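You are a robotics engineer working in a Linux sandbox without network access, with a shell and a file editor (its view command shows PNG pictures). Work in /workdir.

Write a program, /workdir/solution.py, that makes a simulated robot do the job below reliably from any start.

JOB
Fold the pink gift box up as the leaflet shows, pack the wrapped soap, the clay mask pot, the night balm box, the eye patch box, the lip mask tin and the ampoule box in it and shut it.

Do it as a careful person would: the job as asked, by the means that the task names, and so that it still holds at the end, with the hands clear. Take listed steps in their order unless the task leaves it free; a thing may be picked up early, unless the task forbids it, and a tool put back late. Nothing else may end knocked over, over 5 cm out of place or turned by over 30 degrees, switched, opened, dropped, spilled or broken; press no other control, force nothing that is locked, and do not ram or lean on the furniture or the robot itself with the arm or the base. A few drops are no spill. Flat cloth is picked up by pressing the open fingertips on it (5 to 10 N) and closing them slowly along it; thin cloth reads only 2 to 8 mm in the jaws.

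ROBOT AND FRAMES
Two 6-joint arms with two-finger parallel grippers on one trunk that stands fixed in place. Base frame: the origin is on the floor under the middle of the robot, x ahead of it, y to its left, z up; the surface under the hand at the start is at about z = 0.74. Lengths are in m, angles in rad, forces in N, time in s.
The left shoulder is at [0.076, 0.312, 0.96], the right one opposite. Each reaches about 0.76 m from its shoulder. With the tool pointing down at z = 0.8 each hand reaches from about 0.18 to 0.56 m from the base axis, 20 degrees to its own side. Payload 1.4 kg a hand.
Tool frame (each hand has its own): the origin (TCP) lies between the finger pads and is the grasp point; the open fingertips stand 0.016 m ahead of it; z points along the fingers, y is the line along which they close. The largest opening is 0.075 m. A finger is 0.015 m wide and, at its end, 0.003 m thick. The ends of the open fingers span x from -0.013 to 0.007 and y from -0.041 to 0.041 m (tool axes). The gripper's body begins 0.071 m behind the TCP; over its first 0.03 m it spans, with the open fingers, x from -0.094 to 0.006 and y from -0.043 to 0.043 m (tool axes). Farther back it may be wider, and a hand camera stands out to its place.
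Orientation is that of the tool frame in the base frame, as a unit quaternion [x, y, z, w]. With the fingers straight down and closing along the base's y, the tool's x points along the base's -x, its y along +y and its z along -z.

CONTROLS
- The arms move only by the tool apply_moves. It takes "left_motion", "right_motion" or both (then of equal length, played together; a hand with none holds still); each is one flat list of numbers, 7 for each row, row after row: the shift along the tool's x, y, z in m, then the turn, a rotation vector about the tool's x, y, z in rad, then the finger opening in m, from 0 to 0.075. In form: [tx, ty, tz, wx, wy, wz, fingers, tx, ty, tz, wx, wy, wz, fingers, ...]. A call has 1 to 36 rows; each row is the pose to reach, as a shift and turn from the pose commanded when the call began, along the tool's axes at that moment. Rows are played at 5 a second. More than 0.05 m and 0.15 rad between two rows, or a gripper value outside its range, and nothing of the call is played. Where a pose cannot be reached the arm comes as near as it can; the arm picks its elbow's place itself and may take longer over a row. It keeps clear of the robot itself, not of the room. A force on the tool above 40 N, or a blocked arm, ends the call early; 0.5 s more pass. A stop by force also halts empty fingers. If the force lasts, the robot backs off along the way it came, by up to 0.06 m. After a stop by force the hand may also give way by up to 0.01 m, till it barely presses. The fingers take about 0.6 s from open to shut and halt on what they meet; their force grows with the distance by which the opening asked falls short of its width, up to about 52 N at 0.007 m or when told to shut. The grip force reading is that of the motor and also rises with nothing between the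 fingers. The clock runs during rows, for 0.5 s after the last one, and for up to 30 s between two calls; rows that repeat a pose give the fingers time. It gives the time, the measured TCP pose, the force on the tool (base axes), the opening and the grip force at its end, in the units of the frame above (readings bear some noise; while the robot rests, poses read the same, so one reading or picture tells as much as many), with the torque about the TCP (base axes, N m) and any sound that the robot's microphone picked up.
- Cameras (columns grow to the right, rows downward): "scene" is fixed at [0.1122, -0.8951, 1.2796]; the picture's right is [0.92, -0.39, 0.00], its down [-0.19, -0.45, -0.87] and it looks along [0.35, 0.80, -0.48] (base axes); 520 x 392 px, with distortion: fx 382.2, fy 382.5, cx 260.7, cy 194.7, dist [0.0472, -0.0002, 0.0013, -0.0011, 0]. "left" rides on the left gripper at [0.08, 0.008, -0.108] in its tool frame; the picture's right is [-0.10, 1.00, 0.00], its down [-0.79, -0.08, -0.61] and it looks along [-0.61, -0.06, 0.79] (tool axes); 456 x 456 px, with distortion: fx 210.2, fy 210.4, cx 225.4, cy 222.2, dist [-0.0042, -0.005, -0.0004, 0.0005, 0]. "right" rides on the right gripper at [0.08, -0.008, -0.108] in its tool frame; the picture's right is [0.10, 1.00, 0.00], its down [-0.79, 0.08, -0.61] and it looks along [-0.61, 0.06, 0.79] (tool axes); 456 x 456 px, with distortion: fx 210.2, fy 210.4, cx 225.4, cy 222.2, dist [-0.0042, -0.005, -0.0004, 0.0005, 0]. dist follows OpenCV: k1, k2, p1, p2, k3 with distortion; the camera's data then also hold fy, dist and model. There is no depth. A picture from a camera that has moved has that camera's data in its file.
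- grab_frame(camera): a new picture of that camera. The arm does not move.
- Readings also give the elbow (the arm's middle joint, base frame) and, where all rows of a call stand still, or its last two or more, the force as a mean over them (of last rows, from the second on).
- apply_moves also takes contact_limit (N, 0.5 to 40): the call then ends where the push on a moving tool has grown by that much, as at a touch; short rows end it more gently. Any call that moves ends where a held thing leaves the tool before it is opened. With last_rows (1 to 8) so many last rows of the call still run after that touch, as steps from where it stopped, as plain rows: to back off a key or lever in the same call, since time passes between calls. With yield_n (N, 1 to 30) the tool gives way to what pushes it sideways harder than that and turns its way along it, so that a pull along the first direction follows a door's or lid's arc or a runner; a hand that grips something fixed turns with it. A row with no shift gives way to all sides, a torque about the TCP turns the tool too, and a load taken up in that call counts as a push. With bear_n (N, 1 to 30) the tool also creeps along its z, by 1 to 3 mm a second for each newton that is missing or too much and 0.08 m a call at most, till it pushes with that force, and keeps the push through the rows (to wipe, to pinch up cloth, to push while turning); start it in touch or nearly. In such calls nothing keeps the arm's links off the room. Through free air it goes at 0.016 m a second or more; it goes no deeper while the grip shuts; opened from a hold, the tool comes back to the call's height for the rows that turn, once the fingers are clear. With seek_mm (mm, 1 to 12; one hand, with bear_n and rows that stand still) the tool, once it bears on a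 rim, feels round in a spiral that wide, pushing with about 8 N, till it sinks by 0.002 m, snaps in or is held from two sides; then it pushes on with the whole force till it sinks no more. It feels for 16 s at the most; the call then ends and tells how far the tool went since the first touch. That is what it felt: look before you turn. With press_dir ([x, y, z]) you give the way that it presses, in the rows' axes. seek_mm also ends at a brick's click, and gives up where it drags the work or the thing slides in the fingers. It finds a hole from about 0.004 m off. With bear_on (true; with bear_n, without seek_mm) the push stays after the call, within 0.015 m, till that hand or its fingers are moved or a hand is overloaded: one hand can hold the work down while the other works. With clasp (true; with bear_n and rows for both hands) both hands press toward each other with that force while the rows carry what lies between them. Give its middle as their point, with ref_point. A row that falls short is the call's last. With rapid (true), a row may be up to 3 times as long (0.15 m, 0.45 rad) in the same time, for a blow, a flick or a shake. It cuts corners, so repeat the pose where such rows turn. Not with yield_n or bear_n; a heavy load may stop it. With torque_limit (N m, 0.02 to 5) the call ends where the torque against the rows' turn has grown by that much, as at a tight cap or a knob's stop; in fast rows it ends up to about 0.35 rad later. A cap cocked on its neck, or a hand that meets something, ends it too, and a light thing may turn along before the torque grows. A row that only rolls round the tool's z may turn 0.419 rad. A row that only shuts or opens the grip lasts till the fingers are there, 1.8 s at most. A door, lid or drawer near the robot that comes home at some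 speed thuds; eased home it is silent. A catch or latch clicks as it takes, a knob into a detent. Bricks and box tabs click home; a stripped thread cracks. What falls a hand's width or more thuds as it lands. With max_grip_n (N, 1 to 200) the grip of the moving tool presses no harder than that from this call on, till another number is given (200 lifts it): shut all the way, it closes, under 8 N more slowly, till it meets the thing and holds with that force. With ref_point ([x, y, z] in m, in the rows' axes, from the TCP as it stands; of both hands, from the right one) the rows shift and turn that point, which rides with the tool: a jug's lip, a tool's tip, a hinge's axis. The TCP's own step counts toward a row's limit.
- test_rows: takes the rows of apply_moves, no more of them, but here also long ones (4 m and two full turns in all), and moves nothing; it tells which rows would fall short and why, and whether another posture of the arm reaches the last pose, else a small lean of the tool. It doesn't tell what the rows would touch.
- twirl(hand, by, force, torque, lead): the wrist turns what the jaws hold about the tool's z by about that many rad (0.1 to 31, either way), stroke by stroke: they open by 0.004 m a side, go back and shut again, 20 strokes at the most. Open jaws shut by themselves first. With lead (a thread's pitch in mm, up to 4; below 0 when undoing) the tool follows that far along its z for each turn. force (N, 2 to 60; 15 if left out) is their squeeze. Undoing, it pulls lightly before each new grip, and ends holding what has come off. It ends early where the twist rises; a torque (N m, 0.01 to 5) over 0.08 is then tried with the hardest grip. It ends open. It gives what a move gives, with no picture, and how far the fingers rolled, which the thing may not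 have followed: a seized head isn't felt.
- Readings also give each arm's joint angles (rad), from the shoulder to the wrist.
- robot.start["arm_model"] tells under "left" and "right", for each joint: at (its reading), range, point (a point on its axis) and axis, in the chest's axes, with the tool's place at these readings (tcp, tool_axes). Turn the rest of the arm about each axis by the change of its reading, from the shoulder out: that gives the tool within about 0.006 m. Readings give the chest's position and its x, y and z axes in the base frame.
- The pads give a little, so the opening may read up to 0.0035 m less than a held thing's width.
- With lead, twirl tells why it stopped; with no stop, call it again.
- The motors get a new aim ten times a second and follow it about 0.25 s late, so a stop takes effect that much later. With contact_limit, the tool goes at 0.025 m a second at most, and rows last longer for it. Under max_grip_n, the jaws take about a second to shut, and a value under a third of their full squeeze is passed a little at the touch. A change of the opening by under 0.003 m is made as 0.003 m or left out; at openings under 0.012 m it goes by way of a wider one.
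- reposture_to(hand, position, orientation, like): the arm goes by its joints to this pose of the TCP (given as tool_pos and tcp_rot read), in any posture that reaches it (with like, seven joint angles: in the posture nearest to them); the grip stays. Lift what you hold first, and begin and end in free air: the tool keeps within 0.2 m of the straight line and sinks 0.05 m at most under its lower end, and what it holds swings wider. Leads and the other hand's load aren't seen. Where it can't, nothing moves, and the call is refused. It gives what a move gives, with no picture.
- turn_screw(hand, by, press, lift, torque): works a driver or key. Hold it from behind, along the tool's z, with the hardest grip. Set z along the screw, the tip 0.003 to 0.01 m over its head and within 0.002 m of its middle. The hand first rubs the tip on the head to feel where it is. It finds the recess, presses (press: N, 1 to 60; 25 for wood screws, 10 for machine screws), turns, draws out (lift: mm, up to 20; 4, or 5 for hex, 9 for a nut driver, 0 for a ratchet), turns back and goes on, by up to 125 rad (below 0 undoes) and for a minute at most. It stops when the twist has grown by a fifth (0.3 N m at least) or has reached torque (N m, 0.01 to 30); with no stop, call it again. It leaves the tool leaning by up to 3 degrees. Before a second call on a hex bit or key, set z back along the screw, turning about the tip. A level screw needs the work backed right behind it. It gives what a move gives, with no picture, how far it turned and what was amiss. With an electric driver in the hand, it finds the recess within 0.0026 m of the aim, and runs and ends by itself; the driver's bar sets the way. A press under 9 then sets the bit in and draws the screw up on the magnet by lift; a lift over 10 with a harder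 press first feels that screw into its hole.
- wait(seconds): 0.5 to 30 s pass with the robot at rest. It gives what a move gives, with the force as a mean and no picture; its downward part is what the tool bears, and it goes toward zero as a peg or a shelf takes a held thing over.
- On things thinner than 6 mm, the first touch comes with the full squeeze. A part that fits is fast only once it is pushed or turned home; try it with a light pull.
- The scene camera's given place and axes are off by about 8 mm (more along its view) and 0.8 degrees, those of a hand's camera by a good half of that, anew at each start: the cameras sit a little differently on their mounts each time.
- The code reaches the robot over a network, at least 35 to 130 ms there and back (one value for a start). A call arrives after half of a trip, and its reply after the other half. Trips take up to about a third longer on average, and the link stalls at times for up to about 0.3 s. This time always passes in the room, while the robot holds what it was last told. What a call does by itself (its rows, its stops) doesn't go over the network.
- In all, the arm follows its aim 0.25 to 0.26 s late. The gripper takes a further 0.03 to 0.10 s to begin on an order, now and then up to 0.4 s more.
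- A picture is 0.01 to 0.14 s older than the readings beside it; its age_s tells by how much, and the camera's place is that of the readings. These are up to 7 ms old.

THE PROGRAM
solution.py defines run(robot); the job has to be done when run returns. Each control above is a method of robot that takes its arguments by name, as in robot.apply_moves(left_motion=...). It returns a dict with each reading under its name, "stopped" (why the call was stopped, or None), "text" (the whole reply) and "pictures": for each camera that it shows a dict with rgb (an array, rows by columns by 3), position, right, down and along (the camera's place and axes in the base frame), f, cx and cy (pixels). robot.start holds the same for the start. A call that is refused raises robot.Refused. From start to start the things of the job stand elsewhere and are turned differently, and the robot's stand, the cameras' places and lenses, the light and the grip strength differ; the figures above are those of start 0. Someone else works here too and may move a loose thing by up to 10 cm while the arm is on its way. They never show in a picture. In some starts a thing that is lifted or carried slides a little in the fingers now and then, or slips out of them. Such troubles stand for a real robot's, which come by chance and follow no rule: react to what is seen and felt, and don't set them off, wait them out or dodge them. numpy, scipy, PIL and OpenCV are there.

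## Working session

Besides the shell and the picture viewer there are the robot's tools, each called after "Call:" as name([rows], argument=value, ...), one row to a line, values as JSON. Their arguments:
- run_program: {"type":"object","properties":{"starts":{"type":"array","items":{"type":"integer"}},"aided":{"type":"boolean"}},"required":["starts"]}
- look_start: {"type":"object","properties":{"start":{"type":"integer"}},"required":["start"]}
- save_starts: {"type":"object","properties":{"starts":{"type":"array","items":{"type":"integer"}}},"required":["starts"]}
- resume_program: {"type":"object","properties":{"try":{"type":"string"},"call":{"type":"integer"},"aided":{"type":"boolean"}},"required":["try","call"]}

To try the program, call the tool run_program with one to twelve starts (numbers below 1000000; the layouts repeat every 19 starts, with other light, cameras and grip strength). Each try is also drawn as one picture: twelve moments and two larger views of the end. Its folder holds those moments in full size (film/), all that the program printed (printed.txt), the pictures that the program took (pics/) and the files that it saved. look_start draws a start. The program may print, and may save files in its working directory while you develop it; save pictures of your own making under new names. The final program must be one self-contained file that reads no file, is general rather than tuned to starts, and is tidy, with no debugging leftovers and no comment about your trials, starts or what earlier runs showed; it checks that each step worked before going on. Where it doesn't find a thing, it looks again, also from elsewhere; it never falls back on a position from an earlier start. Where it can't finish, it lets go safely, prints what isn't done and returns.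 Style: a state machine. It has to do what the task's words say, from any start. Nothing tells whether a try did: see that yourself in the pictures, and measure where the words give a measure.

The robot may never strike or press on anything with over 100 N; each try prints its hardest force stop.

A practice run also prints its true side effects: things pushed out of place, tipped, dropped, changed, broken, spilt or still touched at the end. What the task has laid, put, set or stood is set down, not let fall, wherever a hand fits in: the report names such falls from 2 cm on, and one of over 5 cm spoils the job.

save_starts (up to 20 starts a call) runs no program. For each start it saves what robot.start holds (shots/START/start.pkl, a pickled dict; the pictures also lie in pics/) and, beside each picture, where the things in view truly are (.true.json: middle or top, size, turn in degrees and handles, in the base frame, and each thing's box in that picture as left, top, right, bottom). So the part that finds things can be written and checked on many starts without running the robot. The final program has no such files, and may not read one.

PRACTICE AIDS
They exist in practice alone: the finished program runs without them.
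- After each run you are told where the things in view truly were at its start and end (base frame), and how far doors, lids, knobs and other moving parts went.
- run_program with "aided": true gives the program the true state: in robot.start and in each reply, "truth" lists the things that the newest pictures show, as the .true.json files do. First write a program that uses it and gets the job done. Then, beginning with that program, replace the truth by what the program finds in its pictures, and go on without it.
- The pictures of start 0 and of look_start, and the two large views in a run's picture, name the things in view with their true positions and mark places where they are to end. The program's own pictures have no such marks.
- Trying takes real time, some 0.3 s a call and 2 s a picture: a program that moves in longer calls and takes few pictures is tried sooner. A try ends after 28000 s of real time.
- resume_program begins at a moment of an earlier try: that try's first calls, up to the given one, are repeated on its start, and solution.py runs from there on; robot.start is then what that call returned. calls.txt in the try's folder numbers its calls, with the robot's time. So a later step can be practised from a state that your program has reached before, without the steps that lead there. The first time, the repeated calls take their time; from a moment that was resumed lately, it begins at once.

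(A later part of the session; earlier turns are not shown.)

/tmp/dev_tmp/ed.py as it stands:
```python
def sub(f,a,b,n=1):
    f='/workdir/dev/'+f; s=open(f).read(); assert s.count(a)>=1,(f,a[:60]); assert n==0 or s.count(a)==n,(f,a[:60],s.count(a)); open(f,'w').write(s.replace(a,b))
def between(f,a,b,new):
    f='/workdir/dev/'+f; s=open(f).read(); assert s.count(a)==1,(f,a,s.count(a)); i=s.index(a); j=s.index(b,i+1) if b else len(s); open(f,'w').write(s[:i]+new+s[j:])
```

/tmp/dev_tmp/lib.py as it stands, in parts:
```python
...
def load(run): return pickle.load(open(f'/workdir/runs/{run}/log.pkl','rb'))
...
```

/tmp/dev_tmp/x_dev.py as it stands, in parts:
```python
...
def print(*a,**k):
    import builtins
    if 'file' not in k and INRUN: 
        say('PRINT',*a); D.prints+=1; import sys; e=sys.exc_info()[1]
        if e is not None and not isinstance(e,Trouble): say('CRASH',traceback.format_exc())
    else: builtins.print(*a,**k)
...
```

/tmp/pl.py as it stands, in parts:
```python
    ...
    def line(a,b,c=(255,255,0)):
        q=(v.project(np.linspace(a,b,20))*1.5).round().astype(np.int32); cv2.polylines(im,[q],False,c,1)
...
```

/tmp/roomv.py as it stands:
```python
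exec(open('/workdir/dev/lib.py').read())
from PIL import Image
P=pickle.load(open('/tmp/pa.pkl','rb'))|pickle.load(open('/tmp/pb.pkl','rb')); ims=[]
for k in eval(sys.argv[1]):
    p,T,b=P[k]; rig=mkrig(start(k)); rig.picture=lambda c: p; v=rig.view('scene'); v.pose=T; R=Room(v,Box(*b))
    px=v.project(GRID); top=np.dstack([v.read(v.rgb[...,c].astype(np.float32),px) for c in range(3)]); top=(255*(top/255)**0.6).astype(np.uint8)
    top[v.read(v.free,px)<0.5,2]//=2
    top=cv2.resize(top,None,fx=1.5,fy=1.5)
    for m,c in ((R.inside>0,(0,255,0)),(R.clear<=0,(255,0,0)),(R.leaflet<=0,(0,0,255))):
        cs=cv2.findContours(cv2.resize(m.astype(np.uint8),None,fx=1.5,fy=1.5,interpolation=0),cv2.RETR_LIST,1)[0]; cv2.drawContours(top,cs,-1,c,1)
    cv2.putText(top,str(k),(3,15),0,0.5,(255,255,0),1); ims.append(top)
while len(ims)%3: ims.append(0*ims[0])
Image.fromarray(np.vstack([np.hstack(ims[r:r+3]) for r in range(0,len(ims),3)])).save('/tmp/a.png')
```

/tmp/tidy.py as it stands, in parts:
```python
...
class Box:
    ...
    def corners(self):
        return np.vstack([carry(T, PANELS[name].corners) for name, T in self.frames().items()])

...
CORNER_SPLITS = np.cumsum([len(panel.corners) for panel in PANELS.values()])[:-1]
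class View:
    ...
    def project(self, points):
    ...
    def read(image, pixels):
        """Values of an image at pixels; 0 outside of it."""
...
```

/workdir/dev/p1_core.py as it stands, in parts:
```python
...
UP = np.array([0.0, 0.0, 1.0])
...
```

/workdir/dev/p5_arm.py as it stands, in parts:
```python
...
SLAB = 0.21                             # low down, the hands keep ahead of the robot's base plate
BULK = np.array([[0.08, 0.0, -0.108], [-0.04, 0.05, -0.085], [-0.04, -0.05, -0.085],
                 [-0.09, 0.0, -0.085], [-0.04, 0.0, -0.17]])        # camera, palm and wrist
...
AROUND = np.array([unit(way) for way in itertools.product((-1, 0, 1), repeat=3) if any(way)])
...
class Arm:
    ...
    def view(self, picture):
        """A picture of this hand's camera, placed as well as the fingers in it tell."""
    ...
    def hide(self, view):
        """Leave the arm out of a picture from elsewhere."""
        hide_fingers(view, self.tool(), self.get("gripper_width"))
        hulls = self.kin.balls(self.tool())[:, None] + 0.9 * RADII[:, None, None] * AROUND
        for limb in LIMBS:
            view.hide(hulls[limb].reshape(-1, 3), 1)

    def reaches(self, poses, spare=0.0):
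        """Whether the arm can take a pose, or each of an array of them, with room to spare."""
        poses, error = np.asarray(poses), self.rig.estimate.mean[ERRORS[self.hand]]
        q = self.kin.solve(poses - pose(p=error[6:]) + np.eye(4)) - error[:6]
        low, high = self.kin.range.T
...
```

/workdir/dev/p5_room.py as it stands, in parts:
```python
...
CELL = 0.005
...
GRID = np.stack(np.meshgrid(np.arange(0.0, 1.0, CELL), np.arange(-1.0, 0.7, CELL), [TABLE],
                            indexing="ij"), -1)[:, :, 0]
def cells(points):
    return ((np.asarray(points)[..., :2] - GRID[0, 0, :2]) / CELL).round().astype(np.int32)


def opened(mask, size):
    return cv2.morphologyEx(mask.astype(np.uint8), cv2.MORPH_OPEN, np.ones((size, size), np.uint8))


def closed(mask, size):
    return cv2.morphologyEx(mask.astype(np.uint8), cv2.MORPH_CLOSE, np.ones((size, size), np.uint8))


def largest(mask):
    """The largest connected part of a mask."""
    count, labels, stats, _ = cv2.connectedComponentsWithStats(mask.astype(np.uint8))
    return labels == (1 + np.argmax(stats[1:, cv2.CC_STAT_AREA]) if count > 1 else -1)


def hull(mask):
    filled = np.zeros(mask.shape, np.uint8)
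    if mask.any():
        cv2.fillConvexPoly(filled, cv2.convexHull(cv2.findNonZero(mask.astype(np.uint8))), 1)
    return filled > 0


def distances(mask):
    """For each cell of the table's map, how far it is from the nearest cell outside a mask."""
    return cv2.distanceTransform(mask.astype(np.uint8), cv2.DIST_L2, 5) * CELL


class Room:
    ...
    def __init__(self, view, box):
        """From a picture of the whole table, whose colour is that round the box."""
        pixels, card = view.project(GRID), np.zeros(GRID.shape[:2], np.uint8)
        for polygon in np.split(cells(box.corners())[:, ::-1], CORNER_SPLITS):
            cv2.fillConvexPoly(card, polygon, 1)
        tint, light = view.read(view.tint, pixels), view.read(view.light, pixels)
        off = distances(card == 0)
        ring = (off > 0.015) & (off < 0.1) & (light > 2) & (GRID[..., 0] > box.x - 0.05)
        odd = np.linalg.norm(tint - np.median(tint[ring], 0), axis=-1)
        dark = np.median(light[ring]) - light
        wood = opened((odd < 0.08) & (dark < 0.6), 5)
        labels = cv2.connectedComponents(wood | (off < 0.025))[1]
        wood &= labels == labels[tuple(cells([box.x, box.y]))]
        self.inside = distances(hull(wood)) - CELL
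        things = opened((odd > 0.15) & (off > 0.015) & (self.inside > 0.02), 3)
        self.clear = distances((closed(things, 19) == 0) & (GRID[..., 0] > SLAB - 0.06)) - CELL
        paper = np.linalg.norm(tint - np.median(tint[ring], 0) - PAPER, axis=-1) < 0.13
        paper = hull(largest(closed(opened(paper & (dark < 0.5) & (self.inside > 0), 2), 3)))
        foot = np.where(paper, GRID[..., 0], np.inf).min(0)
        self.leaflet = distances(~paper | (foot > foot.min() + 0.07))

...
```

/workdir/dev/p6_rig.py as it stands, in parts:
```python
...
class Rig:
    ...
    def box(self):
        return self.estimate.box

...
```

View /tmp/a.png

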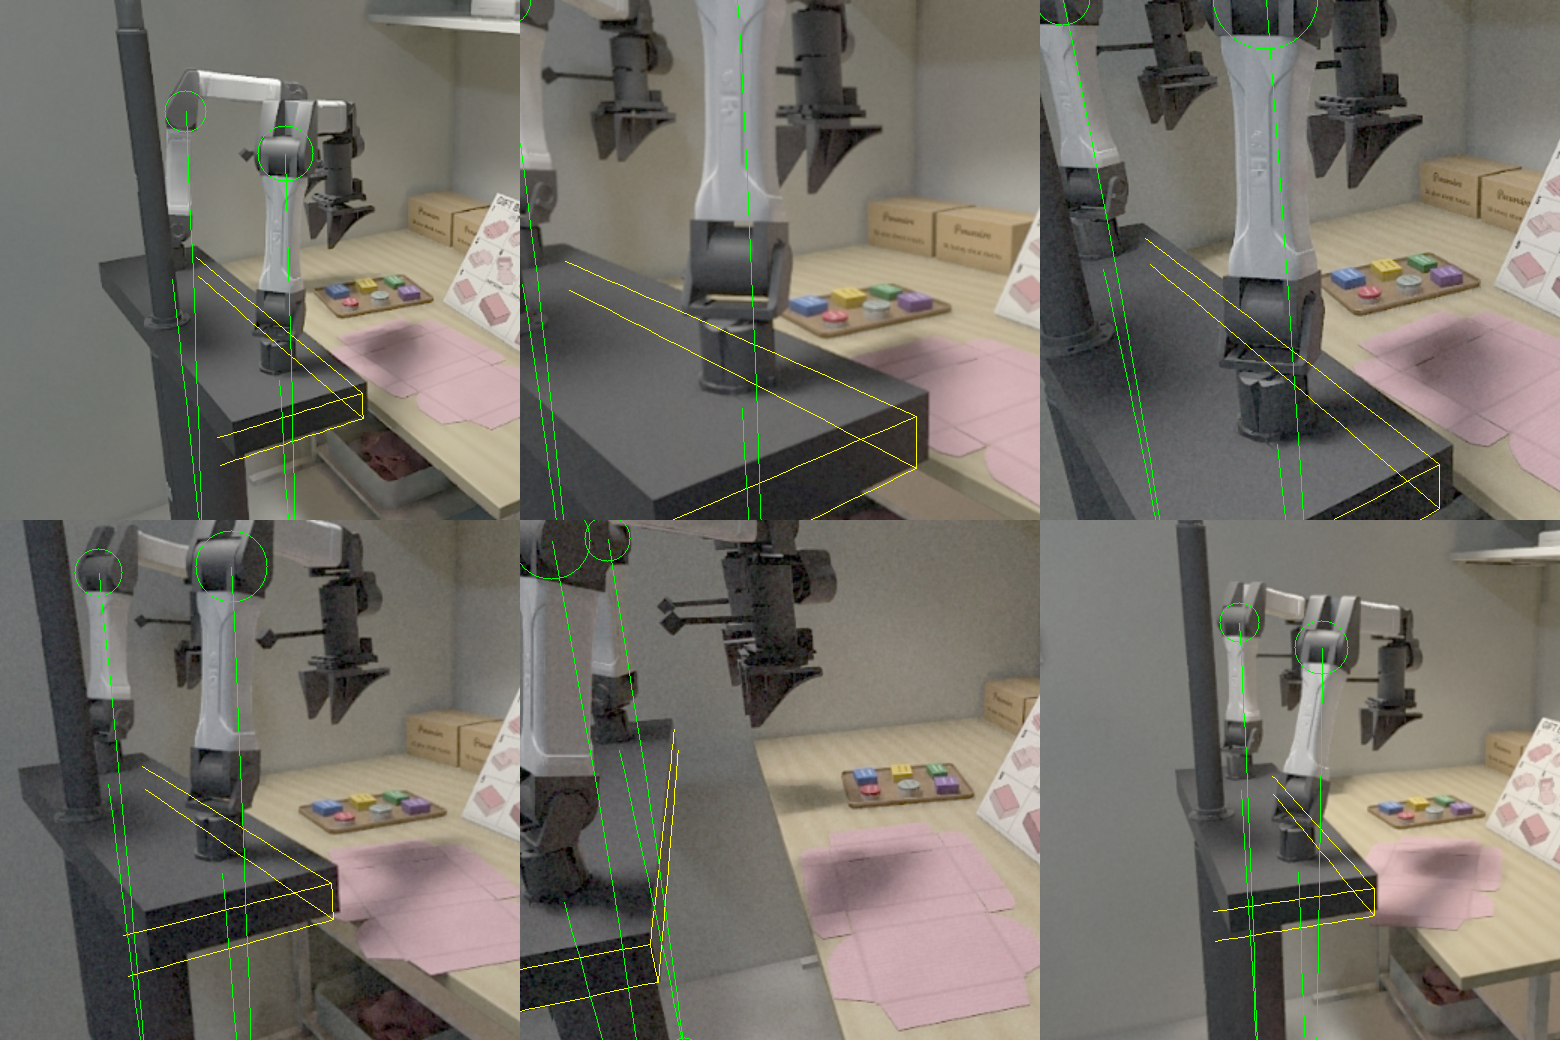

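```bash
cd /workdir; cp /tmp/rooms.npy /tmp/rooms_old.npy; cat > /tmp/ed3.py <<'E'
exec(open('/workdir/dev/ed.py').read())
sub('p5_arm.py','''BULK = np''','''PLATE = np.array(list(itertools.product((0.05, 0.16), (-0.425, 0.425), (0.78, 0.85))))  # its front
BULK = np''')
sub('p5_arm.py','''            view.hide(hulls[limb].reshape(-1, 3), 1)
''','''            view.hide(hulls[limb].reshape(-1, 3), 1)
        if view.camera == "scene":
            stand = [self.kin.base + height * UP + 0.052 * AROUND for height in (0.88, 0.96)]
            view.hide(np.vstack([hulls[0], *stand]), 1)
            view.hide(PLATE, 2)
''')
between('p5_room.py','''        """From a picture of the whole table''','''        self.clear =''','''        """From a picture of the table, whose colour is that round the box. It stands square to
        the robot, which hides a part of it."""
        pixels, card = view.project(GRID), np.zeros(GRID.shape[:2], np.uint8)
        for polygon in np.split(cells(box.corners())[:, ::-1], CORNER_SPLITS):
            cv2.fillConvexPoly(card, polygon, 1)
        tint, light = view.read(view.tint, pixels), view.read(view.light, pixels)
        off, seen = distances(card == 0), view.read(view.free, pixels) > 0.99
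        ring = (off > 0.015) & (off < 0.1) & (light > 2) & (GRID[..., 0] > box.x - 0.05) & seen
        odd = np.linalg.norm(tint - np.median(tint[ring], 0), axis=-1)
        dark = np.median(light[ring]) - light
        wood = opened((odd < 0.08) & (dark < 0.6), 5) > 0
        labels = cv2.connectedComponents(np.uint8(wood | (off < 0.025)))[1]
        edge = GRID[wood & (labels == labels[tuple(cells([box.x, box.y]))]), 0].min()
        wood &= GRID[..., 0] >= edge
        self.inside = distances(np.outer(spanned(wood.any(1)), spanned(wood.any(0)))) - CELL
        things = opened((odd > 0.15) & (off > 0.015) & (self.inside > 0.02) & seen, 3)
''')
sub('p5_room.py','''        paper = hull(largest(closed(opened(paper & (dark < 0.5) & (self.inside > 0), 2), 3)))
''','''        paper &= (dark < 0.5) & (self.inside > 0.04) & seen
        paper = hull(largest(closed(opened(paper, 2), 3)))
''')
sub('p5_room.py','''def distances(mask):''','''def spanned(line):
    """A row of flags, with the gaps between them filled."""
    return np.maximum.accumulate(line) & np.maximum.accumulate(line[::-1])[::-1]


def distances(mask):''')
sub('p5_room.py','''    return cv2.distanceTransform(mask.astype(np.uint8), cv2.DIST_L2, 5) * CELL''','''    return cv2.distanceTransform(mask.astype(np.uint8), cv2.DIST_L2, 5) * CELL''')
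E
python3 /tmp/ed3.py; sed -i 's/v=rig.view(.scene.); v.pose=T; R=Room/v=View(p); v.pose=T; [a.hide(v) for a in rig.arms.values()]; R=Room/' /tmp/rooms.py /tmp/roomv.py; python3 /tmp/rooms.py 2>/dev/null; python3 - <<'E'
import numpy as np
A=np.load('/tmp/rooms.npy');B=np.load('/tmp/rooms_old.npy')
for l in range(19): print(l,sorted(set(A[A[:,1]==l,3].astype(int).tolist())),'old',sorted(set(B[B[:,1]==l,2].astype(int).tolist())),'leaf',A[A[:,1]==l,9:12].min(0).astype(int),A[A[:,1]==l,9:12].max(0).astype(int))
E
python3 /tmp/roomv.py "[1045,1012,1050,1071,1016,1001,1060,1030,76]"
```

```text
['k', 'lay', 'x-.45', 'x-.2', 'x.1', 'ymin', 'ymax', 'trayin', 'trayclear', 'leafx', 'leafy0', 'leafy1', 'spots']
median [1029.    9.  245.  245.  245. -695.  585.  135.    9.  625. -415.   60.  979.]
1046 1 trayclear=20
1065 1 ymin=-560(-640)
2 2 trayclear=22
1067 3 leafy1=65(5)
1069 5 trayclear=16
6 6 trayclear=17
1070 6 trayclear=16
1016 9 ymin=-680(-745)
1074 10 trayclear=16
1018 11 ymin=-640(-680) leafy1=145(85)
1000 12 ymin=-580(-645)
13 13 trayclear=16
1077 13 leafy1=105(43)
1021 14 ymin=-550(-595)
0 [240, 245] old [240, 245, 250] leaf [ 615 -404   45] [ 620 -394   65]
1 [295] old [295] leaf [ 665 -399   85] [ 670 -389  145]
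2 [240, 245] old [240, 245] leaf [ 615 -344  150] [ 620 -339  185]
3 [195, 200] old [195, 200] leaf [ 575 -509  -19] [ 580 -499   65]
4 [240, 245] old [245, 250, 255] leaf [ 635 -469   -4] [ 640 -464   20]
5 [240, 245] old [240, 245] leaf [ 620 -394   40] [ 625 -379   65]
6 [190, 195, 200] old [195, 200] leaf [ 560 -429   80] [ 570 -414  125]
7 [240, 245] old [245] leaf [ 615 -454   15] [ 620 -444   55]
8 [340, 345] old [340, 345, 350] leaf [ 745 -279  165] [ 745 -274  190]
9 [240, 245] old [245] leaf [ 620 -494  -79] [ 620 -489  -64]
10 [290, 295] old [290, 295] leaf [ 695 -404   45] [ 705 -399   55]
11 [245] old [245, 250] leaf [ 620 -414   75] [ 620 -409  145]
12 [245] old [245, 250] leaf [ 655 -394   95] [ 660 -384  165]
13 [235, 240, 250] old [240, 245, 250] leaf [ 640 -449   15] [ 650 -439  105]
14 [245] old [245, 260] leaf [ 635 -309  180] [ 640 -304  220]
15 [340, 345] old [345] leaf [ 710 -464   25] [ 710 -459   60]
16 [240, 245] old [245, 250] leaf [ 635 -449   -4] [ 640 -444    0]
17 [245] old [245] leaf [ 620 -389   85] [ 625 -379  110]
18 [195] old [195, 200] leaf [ 605 -459    5] [ 605 -449   20]
```

View /tmp/a.png

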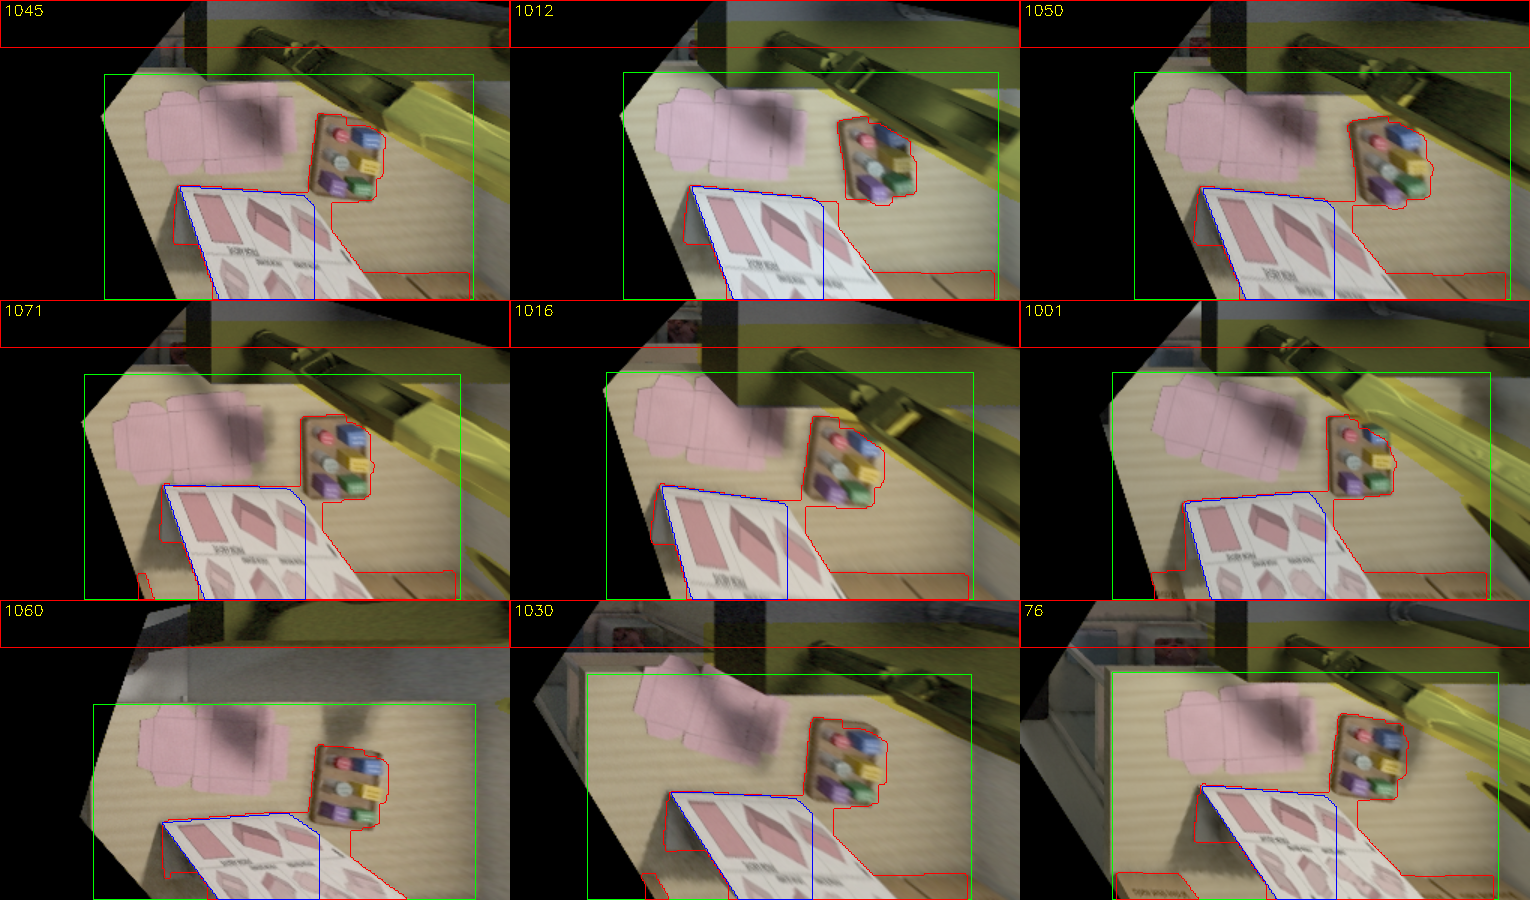

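```bash
cd /workdir; ls; ls dev; wc -l dev/p*.py solution.py; cat dev/tidy.sh; diff <(cat bak_081/p5_room.py) dev/p5_room.py | head -150
```

```text
__pycache__
bak_070
bak_077
bak_078
bak_079
bak_080
bak_081
dev
dev_bak1
pics
runs
shots
solution.py
start0
states
v
an1.py
an2.py
at.sh
base0.py
bh.py
cl.py
e_scrape.py
ed.py
fitk.py
fitk2.py
fl.sh
keep.py
keep_e065.py
keep_e069.py
keep_hoist.py
keep_shut.py
kin0.py
last.sh
lib.py
lid.sh
looks.sh
mont.py
old_claw.py
old_x_dev.txt
p1_core.py
p2_box.py
p3_see.py
p4_know.py
p5_arm.py
p5_room.py
p6_rig.py
p7_fold.py
p8_wall.py
p9_pack.py
p9z_job.py
pk.sh
rect.py
rl.py
seq.sh
show.py
shut.py
sum.sh
t1.py
t10.py
t11.py
t12.py
t13.py
t14.py
t15.py
t16.py
t17.py
t18.py
t19.py
t2.py
t20.py
t3.py
t4.py
t5.py
t6.py
t7.py
t8.py
t9.py
tidy.sh
tilt.py
top.py
tr.sh
x.sh
x_bot.py
x_dev.py
y.sh
   178 dev/p1_core.py
   143 dev/p2_box.py
   265 dev/p3_see.py
   186 dev/p4_know.py
   332 dev/p5_arm.py
   108 dev/p5_room.py
   387 dev/p6_rig.py
   323 dev/p7_fold.py
   485 dev/p8_wall.py
   370 dev/p9_pack.py
   137 dev/p9z_job.py
  2901 solution.py
  5815 total
#!/bin/bash
cd /workdir; cat dev/p[1-9]*_*.py > solution.py; python3 -m py_compile solution.py
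35a36,40
> def spanned(line):
>     """A row of flags, with the gaps between them filled."""
>     return np.maximum.accumulate(line) & np.maximum.accumulate(line[::-1])[::-1]
> 
> 
45c50,51
<         """From a picture of the whole table, whose colour is that round the box."""
---
>         """From a picture of the table, whose colour is that round the box. It stands square to
>         the robot, which hides a part of it."""
50,51c56,57
<         off = distances(card == 0)
<         ring = (off > 0.015) & (off < 0.1) & (light > 2) & (GRID[..., 0] > box.x - 0.05)
---
>         off, seen = distances(card == 0), view.read(view.free, pixels) > 0.99
>         ring = (off > 0.015) & (off < 0.1) & (light > 2) & (GRID[..., 0] > box.x - 0.05) & seen
54,58c60,65
<         wood = opened((odd < 0.08) & (dark < 0.6), 5)
<         labels = cv2.connectedComponents(wood | (off < 0.025))[1]
<         wood &= labels == labels[tuple(cells([box.x, box.y]))]
<         self.inside = distances(hull(wood)) - CELL
<         things = opened((odd > 0.15) & (off > 0.015) & (self.inside > 0.02), 3)
---
>         wood = opened((odd < 0.08) & (dark < 0.6), 5) > 0
>         labels = cv2.connectedComponents(np.uint8(wood | (off < 0.025)))[1]
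>         edge = GRID[wood & (labels == labels[tuple(cells([box.x, box.y]))]), 0].min()
>         wood &= GRID[..., 0] >= edge
>         self.inside = distances(np.outer(spanned(wood.any(1)), spanned(wood.any(0)))) - CELL
>         things = opened((odd > 0.15) & (off > 0.015) & (self.inside > 0.02) & seen, 3)
61c68,69
<         paper = hull(largest(closed(opened(paper & (dark < 0.5) & (self.inside > 0), 2), 3)))
---
>         paper &= (dark < 0.5) & (self.inside > 0.04) & seen
>         paper = hull(largest(closed(opened(paper, 2), 3)))
```

```bash
cd /workdir; cat dev/p9_pack.py
```

```text
# ---------------------------------------------------------------- packing

PINCH = np.array([-0.001, 0.0, 0.009])  # where the pads hold a thing, tool frame
CARRY = 0.075                           # height at which things are carried
FLOOR = TABLE + 0.0025                  # things stand about that high, on table, card or tray
INSIDE = np.array([0.087, 0.065])       # half of the floor that the lid's wings and flap leave free
AIMED = np.array([0.078, 0.055])        # things are aimed no nearer to where those come down
WOODS = (0.12, -0.33), (0.27, -0.43)    # tints of the table and the tray
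CARDS = (0.38, 0.03), (0.48, 0.06)      # of the card, in the light and in the shade
GREY = (-0.06, -0.09)
GOODS = (("lip mask tin", (42, 42, 18), (0.95, 0.08), (-1, 30)),     # size, tint, place in the box
         ("eye patch box", (56, 44, 20), (-0.32, 0.45), (52, -32)),
         ("clay mask pot", (46, 46, 22), GREY, (-55, 30)),
         ("wrapped soap", (60, 42, 22), (0.21, -1.05), (-54, -32)),
         ("night balm box", (46, 46, 22), (0.28, 0.45), (53, 30)),
         ("ampoule box", (60, 34, 18), (-0.45, -0.45), (-2, -32)))


class Item:
    """A thing to pack. Its poses are those of the middle of its bottom."""

    def __init__(self, rig, name, size, tint, slot):
        self.rig, self.name, self.size, self.tint = rig, name, np.array(size) / 1000, tint
        self.slot, self.is_round = np.array(slot) / 1000, name.endswith(("tin", "pot"))
        self.period = 15 if self.is_round else 90 if size[0] == size[1] else 180    # of its looks
        self.spot = self.seat = None        # where it was last seen: outside, or in the box
        self.first = None                   # where it was first seen
        self.lost, self.packed, self.misses = True, False, 0
        self.relayed = set()                # the kinds of grip that it has been laid over for
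        corners = np.array([[1, 1, 0], [-1, 1, 0], [-1, -1, 0], [1, -1, 0]])
        ring = ([heading(a) for a in range(0, 360, 12)] if self.is_round
                else np.linspace(corners, np.roll(corners, 1, 0), 10).reshape(-1, 3))
        self.rim = (np.array(ring) / 2 + UP) * self.size
        self.skin = np.vstack([self.rim, self.rim * [1, 1, 0]])

    @property
    def place(self):
        return self.spot if self.seat is None else self.rig.place @ self.seat

    @place.setter
    def place(self, T):
        seat = inverse(self.rig.place) @ T
        self.spot, self.seat = (None, seat) if (np.abs(seat[:2, 3]) < INSIDE).all() else (T, None)
        self.lost, self.first = False, T if self.first is None else self.first

    def votes(self, view):
        """For each pixel, from 1 where it has this thing's tint to -1 where it has another. Grey
        may be the gloss on any of them, and card is expected only about the box, where a thing
        that has never been seen isn't."""
        def off(*tints):
            return np.min([np.hypot(*np.moveaxis(view.tint - np.float32(tint), -1, 0))
                           for tint in tints], 0)
        rival = off(*WOODS, *[tint for _, _, tint, _ in GOODS if tint not in (self.tint, GREY)])
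        bare = copy.copy(view)
        bare.free = np.ones(rival.shape, np.uint8)
        for polygon in np.split(self.rig.box.corners(), CORNER_SPLITS):
            bare.hide(polygon, 12)
        rival = np.where(bare.free * (not self.lost), rival, np.minimum(rival, off(*CARDS)))
        votes = np.clip((rival - off(self.tint)) / 0.12 + 0.3, -1, 1) * view.free
        return votes * bare.free if self.first is None else votes

    def patch(self, view, votes):
        """The point of the table where a patch of its tint and of about its size is."""
        flat = view.read(votes + 1, view.project(GRID + self.size[2] * UP)) - 1
        _, labels, stats, _ = cv2.connectedComponentsWithStats(opened(flat > 0.2, 2))
        flat[stats[labels, cv2.CC_STAT_AREA] > 5 * self.size[0] * self.size[1] / CELL ** 2] = -1
        score, room = 2 * cv2.blur(flat, (7, 7)) - cv2.blur(flat, (17, 17)), self.rig.room
        score -= 9 * ((room.inside < 0.015) | (room.leaflet < 0.04 * self.is_round))
        if not self.lost:
            score -= 10 * np.maximum(np.linalg.norm(GRID - self.place[:3, 3], axis=-1) - 0.11, 0)
        return GRID[np.unravel_index(np.argmax(score), score.shape)]

    def sight(self, view):
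        """Where a picture shows it, or None. Its outline holds all of its tint, and its top has
        that tint more surely than its sides, which may be dark."""
        votes = self.votes(view)
        tinted, other, first = np.maximum(votes, 0), np.minimum(votes, 0), self.patch(view, votes)
        sides = 0.15 if self.is_round else 0.33
        whole, top = tinted + sides * other, (1 - 2 * sides) * other

        def outline(state, points):
            pixels = view.project(carry(places(*state), points + FLOOR * UP))
            return cv2.convexHull(np.int32(8 * np.clip(pixels, -200, 700)))

        def within(state, points, image):
            mask = cv2.fillConvexPoly(np.zeros(image.shape, np.uint8), outline(state, points), 1,
                                      shift=3)
            return cv2.mean(image, mask)[0] * cv2.countNonZero(mask)

        def merit(state):
            return within(state, self.skin, whole) + within(state, self.rim, top)

        def climb(state, steps, moves):
            for step in steps:
                for _ in range(8):
                    state, before = max(state + step * np.vstack([0 * state, moves, -moves]),
                                        key=merit), state
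                    if (state == before).all():
                        break
            return state
        moves = np.diag([1, 1, 30 * (not self.is_round)])
        yaw = 0.0 if self.lost else math.atan2(*self.place[1::-1, 0])
        turns = sorted(np.radians(np.arange(-72, 91, 18)), key=abs)[:self.period // 18 or 1]
        state = max((climb(np.r_[first[:2], yaw + by], (0.005, 0.002), moves[:2]) for by in turns),
                    key=merit)
        state = climb(state, (0.002, 0.001, 0.0005), moves)
        shown = within(state, self.rim, view.free)
        ring, foreign = (np.diff([within(state, self.skin * [grown, grown, 1], image)
                                  for grown in (1.15, 1.7)])[0] for image in (view.free, -other))
        if (shown > 0.65 * cv2.contourArea(outline(state, self.rim)) / 64 + 10
                and merit(state) > 0.45 * shown and foreign > 0.8 * max(ring, 0.8 * shown)):
            return places(*state) @ pose(p=FLOOR * UP)
        return None

    def notice(self, view, sought):
        """Keep where a hand's picture shows it, from near by and from above; tell if it does.
        A lost thing is taken for seen only about a point where things are sought."""
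        T = None if self.lost and sought is None else self.sight(view)
        if T is None:
            return False
        way = view.pose[:3, 3] - T[:3, 3]
        if unit(way)[2] < 0.47 or (np.linalg.norm(T[:3, 3] - sought) > 0.17 if self.lost
                                   else np.linalg.norm(way) > 0.32):
            return False
        if not self.packed or apart(T, self.place)[0] < 0.03:
            self.place = T
        return True

    def grips(self):
        """The ways to take it from above; far off, the hand leans and takes its near end. Grips
        of one kind hold it alike."""
        found = []
        for degrees in range(0, 360, min(self.period, 90)):
            for pitch, near in ((0, 0), (10, 0), (20, 0), (30, 0), (37, 0), (40, 0.01), (43, 0.014)):
                if not (near and self.is_round):
                    width = self.size[int(degrees % 180 == 0)]
                    T = tool_at(near * heading(degrees) + (0.013 + 0.0001 * pitch) * UP,
                                upright(degrees, pitch), PINCH)
                    over = shifted(T, (CARRY - 0.005) * UP + 0.0005 * pitch * heading(degrees))
                    cost = (0.05 * pitch + 0.15 * max(pitch - 20, 0) * (1 + self.is_round)
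                            + 50 * (width - self.size[1]))
                    # a leaning hand sets things down a little beyond its aim
                    short = pose(p=-(0.0007 + 0.00016 * pitch) * heading(degrees))
                    found += [Way(arm, [T, over], cost, width=width, puts=short @ [T, over],
                                  kind=(arm, pitch, degrees % self.period))
                              for arm in self.rig.arms.values()]
        return found

    def best_seat(self, points):
        """Where it is to stand in the box: near its own place, clear of the walls and of some
        points of other things, or else on top of them."""
        half = self.size[1::-1] / 2
        side, front = AIMED - half
        u, v = np.meshgrid(np.arange(-side, side, 0.002), np.arange(-0.046, front, 0.002))
        middles = np.c_[u.ravel(), v.ravel()]
        off = np.abs(points[:, :2] - middles[:, None])
        gaps = np.linalg.norm(off, axis=-1) - half[0] if self.is_round else (off - half).max(-1)
        gap = np.minimum(gaps.min(1, initial=1), (INSIDE - half - np.abs(middles)).min(1) + 0.003)
        cost = np.linalg.norm(middles - self.slot, axis=1) + 3 * np.maximum(0.007 - gap, 0)
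        best = np.argmin(cost + (gap < 0.002))
        return pose(turn(UP, math.pi / 2), [*middles[best], FLOOR] if gap[best] >= 0.002
                    else [*self.slot, FLOOR + 0.022])


def crowding(grip, T, points, play):
    """What speaks against a grip on a thing at some place, with points of other things round it."""
    poses = [blend(*(T @ grip.poses), t) for t in (0.0, 0.25, 0.5, 1.0)]
    near = [touches(poses, min(grip.width + play, OPEN), points, margin)
            for margin in (0.0, 0.003, 0.006)]
    return np.inf if near[0] else 2.0 * near[1] + 1.0 * near[2]


class Packer:
    """Brings the goods into the box."""

    def __init__(self, rig):
        self.rig, self.items = rig, [Item(rig, *details) for details in GOODS]
        self.hints = {}                     # where the scene camera has shown things

    def glimpse(self, scene):
        """Keep where the scene camera shows the things that are lost."""
        sights = {item: item.sight(scene) for item in self.items if item.lost}
        self.hints |= {item: T for item, T in sights.items() if T is not None}

    def behold(self, arm, item, sought=None):
        """Look at the things from where a hand is, and tell whether one of them is seen."""
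        view = self.rig.view(arm.hand)
        return {each: each.notice(view, sought) for each in self.items}[item]

    def search(self, item):
        """Look for a thing where it was, where the scene camera shows it and the other lost
        ones, and all round."""
        rig = self.rig
        rig.withdraw()
        crowd = [*self.hints.values(), *self.first_places]
        self.glimpse(rig.view("scene"))
        middle = np.median([T[:3, 3] for T in crowd or [*self.hints.values()] or [rig.place]], 0)
        likely = [T[:3, 3] for T in (item.place, self.hints.get(item)) if T is not None]
        likely.insert(len(likely) if self.first_places else 0, middle)
        table = GRID[::28, ::28][(rig.room.inside > 0.03)[::28, ::28]]
        table = table[np.argsort(np.linalg.norm(table - middle, axis=1))]
        for point in [*likely, *table[table[:, 0] < 0.72][:20]]:
            arm = rig.left if point[1] > -0.15 else rig.right
            point = np.r_[point[:2] + rig.dice.normal(0, 0.01, 2), TABLE]
            rig.face(arm, point, arm.goal)
            if self.behold(arm, item, point):
                return
        raise Trouble(f"the {item.name} isn't in sight")

    @property
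    def first_places(self):
        return [each.first for each in self.items if each.first is not None]

    def rims(self, item):
        """Points of the box and of all things but one."""
        return np.vstack([self.rig.box.rims()] + [carry(each.place, each.skin) for each in self.items
                                                  if each is not item and not each.lost])

    def plan(self, item):
        """A grip to take a thing with, and one to put it in the box at the origin, with the box
        standing within its reach. It gives None where there is no such pair."""
        rig, grips, rims, takes = self.rig, item.grips(), self.rims(item), {}
        for grip in grips:
            if grip.reached(item.place[None], -0.008)[0]:
                takes[grip] = (grip.price(item.place) + crowding(grip, item.place, rims, 0.016)
                               + sum(cost * (not grip.reached(item.place[None], spare)[0])
                                     for spare, cost in ((0.008, 2), (0.0, 12)))
                               + rig.dice.uniform(0, 1.5 * item.misses))
        takes = {grip: takes[grip] for grip in sorted(takes, key=takes.get) if takes[grip] < np.inf}
        if not takes:
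            return None
        least, spots = min(takes.values()), self.spots(rims)
        leaves = np.array([grip.reached(spots, 0.008) for grip in takes])
        spots, leaves = spots[leaves.any(0)], leaves[:, leaves.any(0)]
        direct = {grip.kind: takes[grip] - least for grip in reversed(takes)}
        costs = {}
        for grip in grips:
            firsts = itertools.compress(takes.values(), leaves[:, grip.reached(spots, 0.012)].any(1))
            costs[grip.kind] = min(costs.get(grip.kind, np.inf), 6 + next(firsts, np.inf) - least)
        rims = carry(inverse(rig.place), rims)
        seat = item.best_seat(rims[(np.abs(rims) < [*INSIDE, FLOOR + 0.025]).all(1)])
        puts = [Way(grip.arm, seat @ grip.puts, kind=grip.kind, width=grip.width, seat=seat,
                    cost=grip.cost + crowding(grip, seat, rims, 0.004) + (costs | direct)[grip.kind]
                    + rig.dice.uniform(0, item.misses)) for grip in grips]
        before = rig.place
        while True:
            team = rig.station([put for put in puts if put.cost < np.inf
                                and (put.kind in direct or put.kind not in item.relayed)])
            if not team or apart(before, rig.place)[0] > 0:
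                return None
            kind = team[0].kind
            if kind in direct:
                return next(grip for grip in takes if grip.kind == kind), team[0]
            item.relayed.add(kind)
            relay = self.layover(item, takes, spots, [grip for grip in grips if grip.kind == kind])
            if relay:
                return relay

    def spots(self, rims):
        """Poses for laying a thing over: on the table, or where another one has been taken from."""
        firsts = np.array(self.first_places)[:, :3, 3]
        table = self.rig.room.spots()
        table = table[(cdist(table, firsts).min(1) > 0.12) & (cdist(table, rims[::3]).min(1) > 0.07)]
        free = np.vstack([table, firsts[cdist(firsts, rims).min(1) > 0.045]])
        T = places(free[:, :1], free[:, 1:2], np.radians(np.arange(0, 360, 20)))
        T[..., 2, 3] = free[:, 2:]
        return T.reshape(-1, 4, 4)

    def layover(self, item, takes, spots, laters):
        """A grip, and the nearest of some spots where it can leave a thing for one of some others."""
        rims = self.rims(item)
        spots = spots[np.argsort(np.linalg.norm(spots[:, :3, 3] - item.place[:3, 3], axis=1))]
        able = np.array([later.reached(spots, 0.012) for later in laters]).T
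        for grip in takes:
            for k in np.flatnonzero(grip.reached(spots, 0.008) & able.any(1))[:200]:
                T = spots[k]
                if crowding(grip, T, rims, 0.026) == 0 and any(
                        crowding(later, T, rims, 0.02) < 2
                        for later in itertools.compress(laters, able[k])):
                    return grip, Way(grip.arm, T @ grip.poses, width=grip.width, seat=None, spot=T)
        return None

    def take(self, item, grip):
        """Lift a thing, after looking at it from over it and from close by. It gives the hand's
        poses there, or None if the thing has to be approached anew."""
        arm, opening, seen = grip.arm, min(grip.width + 0.022, OPEN), False
        self.rig.reach(arm, item.place @ grip.poses[1], opening)
        for height in (0.4, 0.0):
            before = item.place
            seen |= self.behold(arm, item)
            shift, angle = apart(before, item.place)
            if shift > 0.025 or angle > 0.35 or not (seen or height):
                item.lost, item.misses = not seen, item.misses + 1
                return arm.move(before @ grip.poses[1])
            T, over = item.place @ grip.poses
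            arm.move(blend(T, over, height), step=0.012 + 0.03 * height, hold=1)
            arm.settle(0.0015 if height else 0.004)
        arm.move(width=0, hold=2, max_grip_n=10)
        if abs(arm.get("gripper_width") - grip.width + 0.001) > 0.005:
            item.misses += 1
            arm.move(width=opening, hold=2, max_grip_n=200)
            return arm.move(over)
        arm.laden = True
        arm.move(blend(T, over, 0.3), over, step=0.02)
        return T, over

    @staticmethod
    def set_down(arm, T, over, width):
        arm.move(blend(T, over, 0.4), step=0.025, hold=1)
        arm.settle()
        arm.move(T, step=0.012, hold=1)
        if arm.tool()[2, 3] > T[2, 3] + 0.012:
            raise Trouble("something is in the way of setting down")
        arm.laden, held = False, arm.get("gripper_width")
        for play in (0.006, 0.012):
            arm.move(width=max(width - 0.001, held) + play, hold=2, max_grip_n=200)
            if arm.get("gripper_width") > held + 0.004:
                break
        arm.move(blend(T, over, 0.3), over, step=0.02)

    def deliver(self, item, put):
        rig, arm = self.rig, put.arm
        rig.reach(arm, put.poses[1] if put.seat is None else rig.place @ put.poses[1], 0.0)
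        if put.seat is None:
            self.set_down(arm, *put.poses, put.width)
            item.place = put.spot
        else:
            rig.glance(arm)
            self.set_down(arm, *rig.place @ put.poses, put.width)
            item.place, item.packed = rig.place @ put.seat, True
        self.behold(arm, item)

    def fetch(self, item, grip, put):
        """Carry a thing; if that fails, it is put back."""
        rig, arm, origin = self.rig, grip.arm, None
        try:
            origin = self.take(item, grip)
            if origin:
                self.deliver(item, put)
        except Trouble as trouble:
            item.misses += 1
            if origin and arm.laden and not isinstance(trouble, Slip):
                rig.reach(arm, origin[1], 0.0)
                self.set_down(arm, *origin, grip.width)
            item.lost = not item.packed
            raise

    def step(self):
        """Do the next thing; it tells when all is packed."""
        waiting = [item for item in self.items if not item.packed]
        for item in sorted(waiting,
                           key=lambda item: (not item.lost, item.seat is None, item.misses // 3)):
            if item.lost:
                return self.search(item)
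            before = self.rig.place
            plan = self.plan(item)
            if plan:
                return self.fetch(item, *plan)
            if apart(before, self.rig.place)[0] > 0:
                return False
            if item.seat is not None:
                item.packed = True
                return False
        for item in waiting:
            item.lost, item.misses, item.relayed = True, item.misses + 1, set()
        if waiting:
            raise Trouble(f"the {waiting[0].name} can't be brought to the box")
        return True
```

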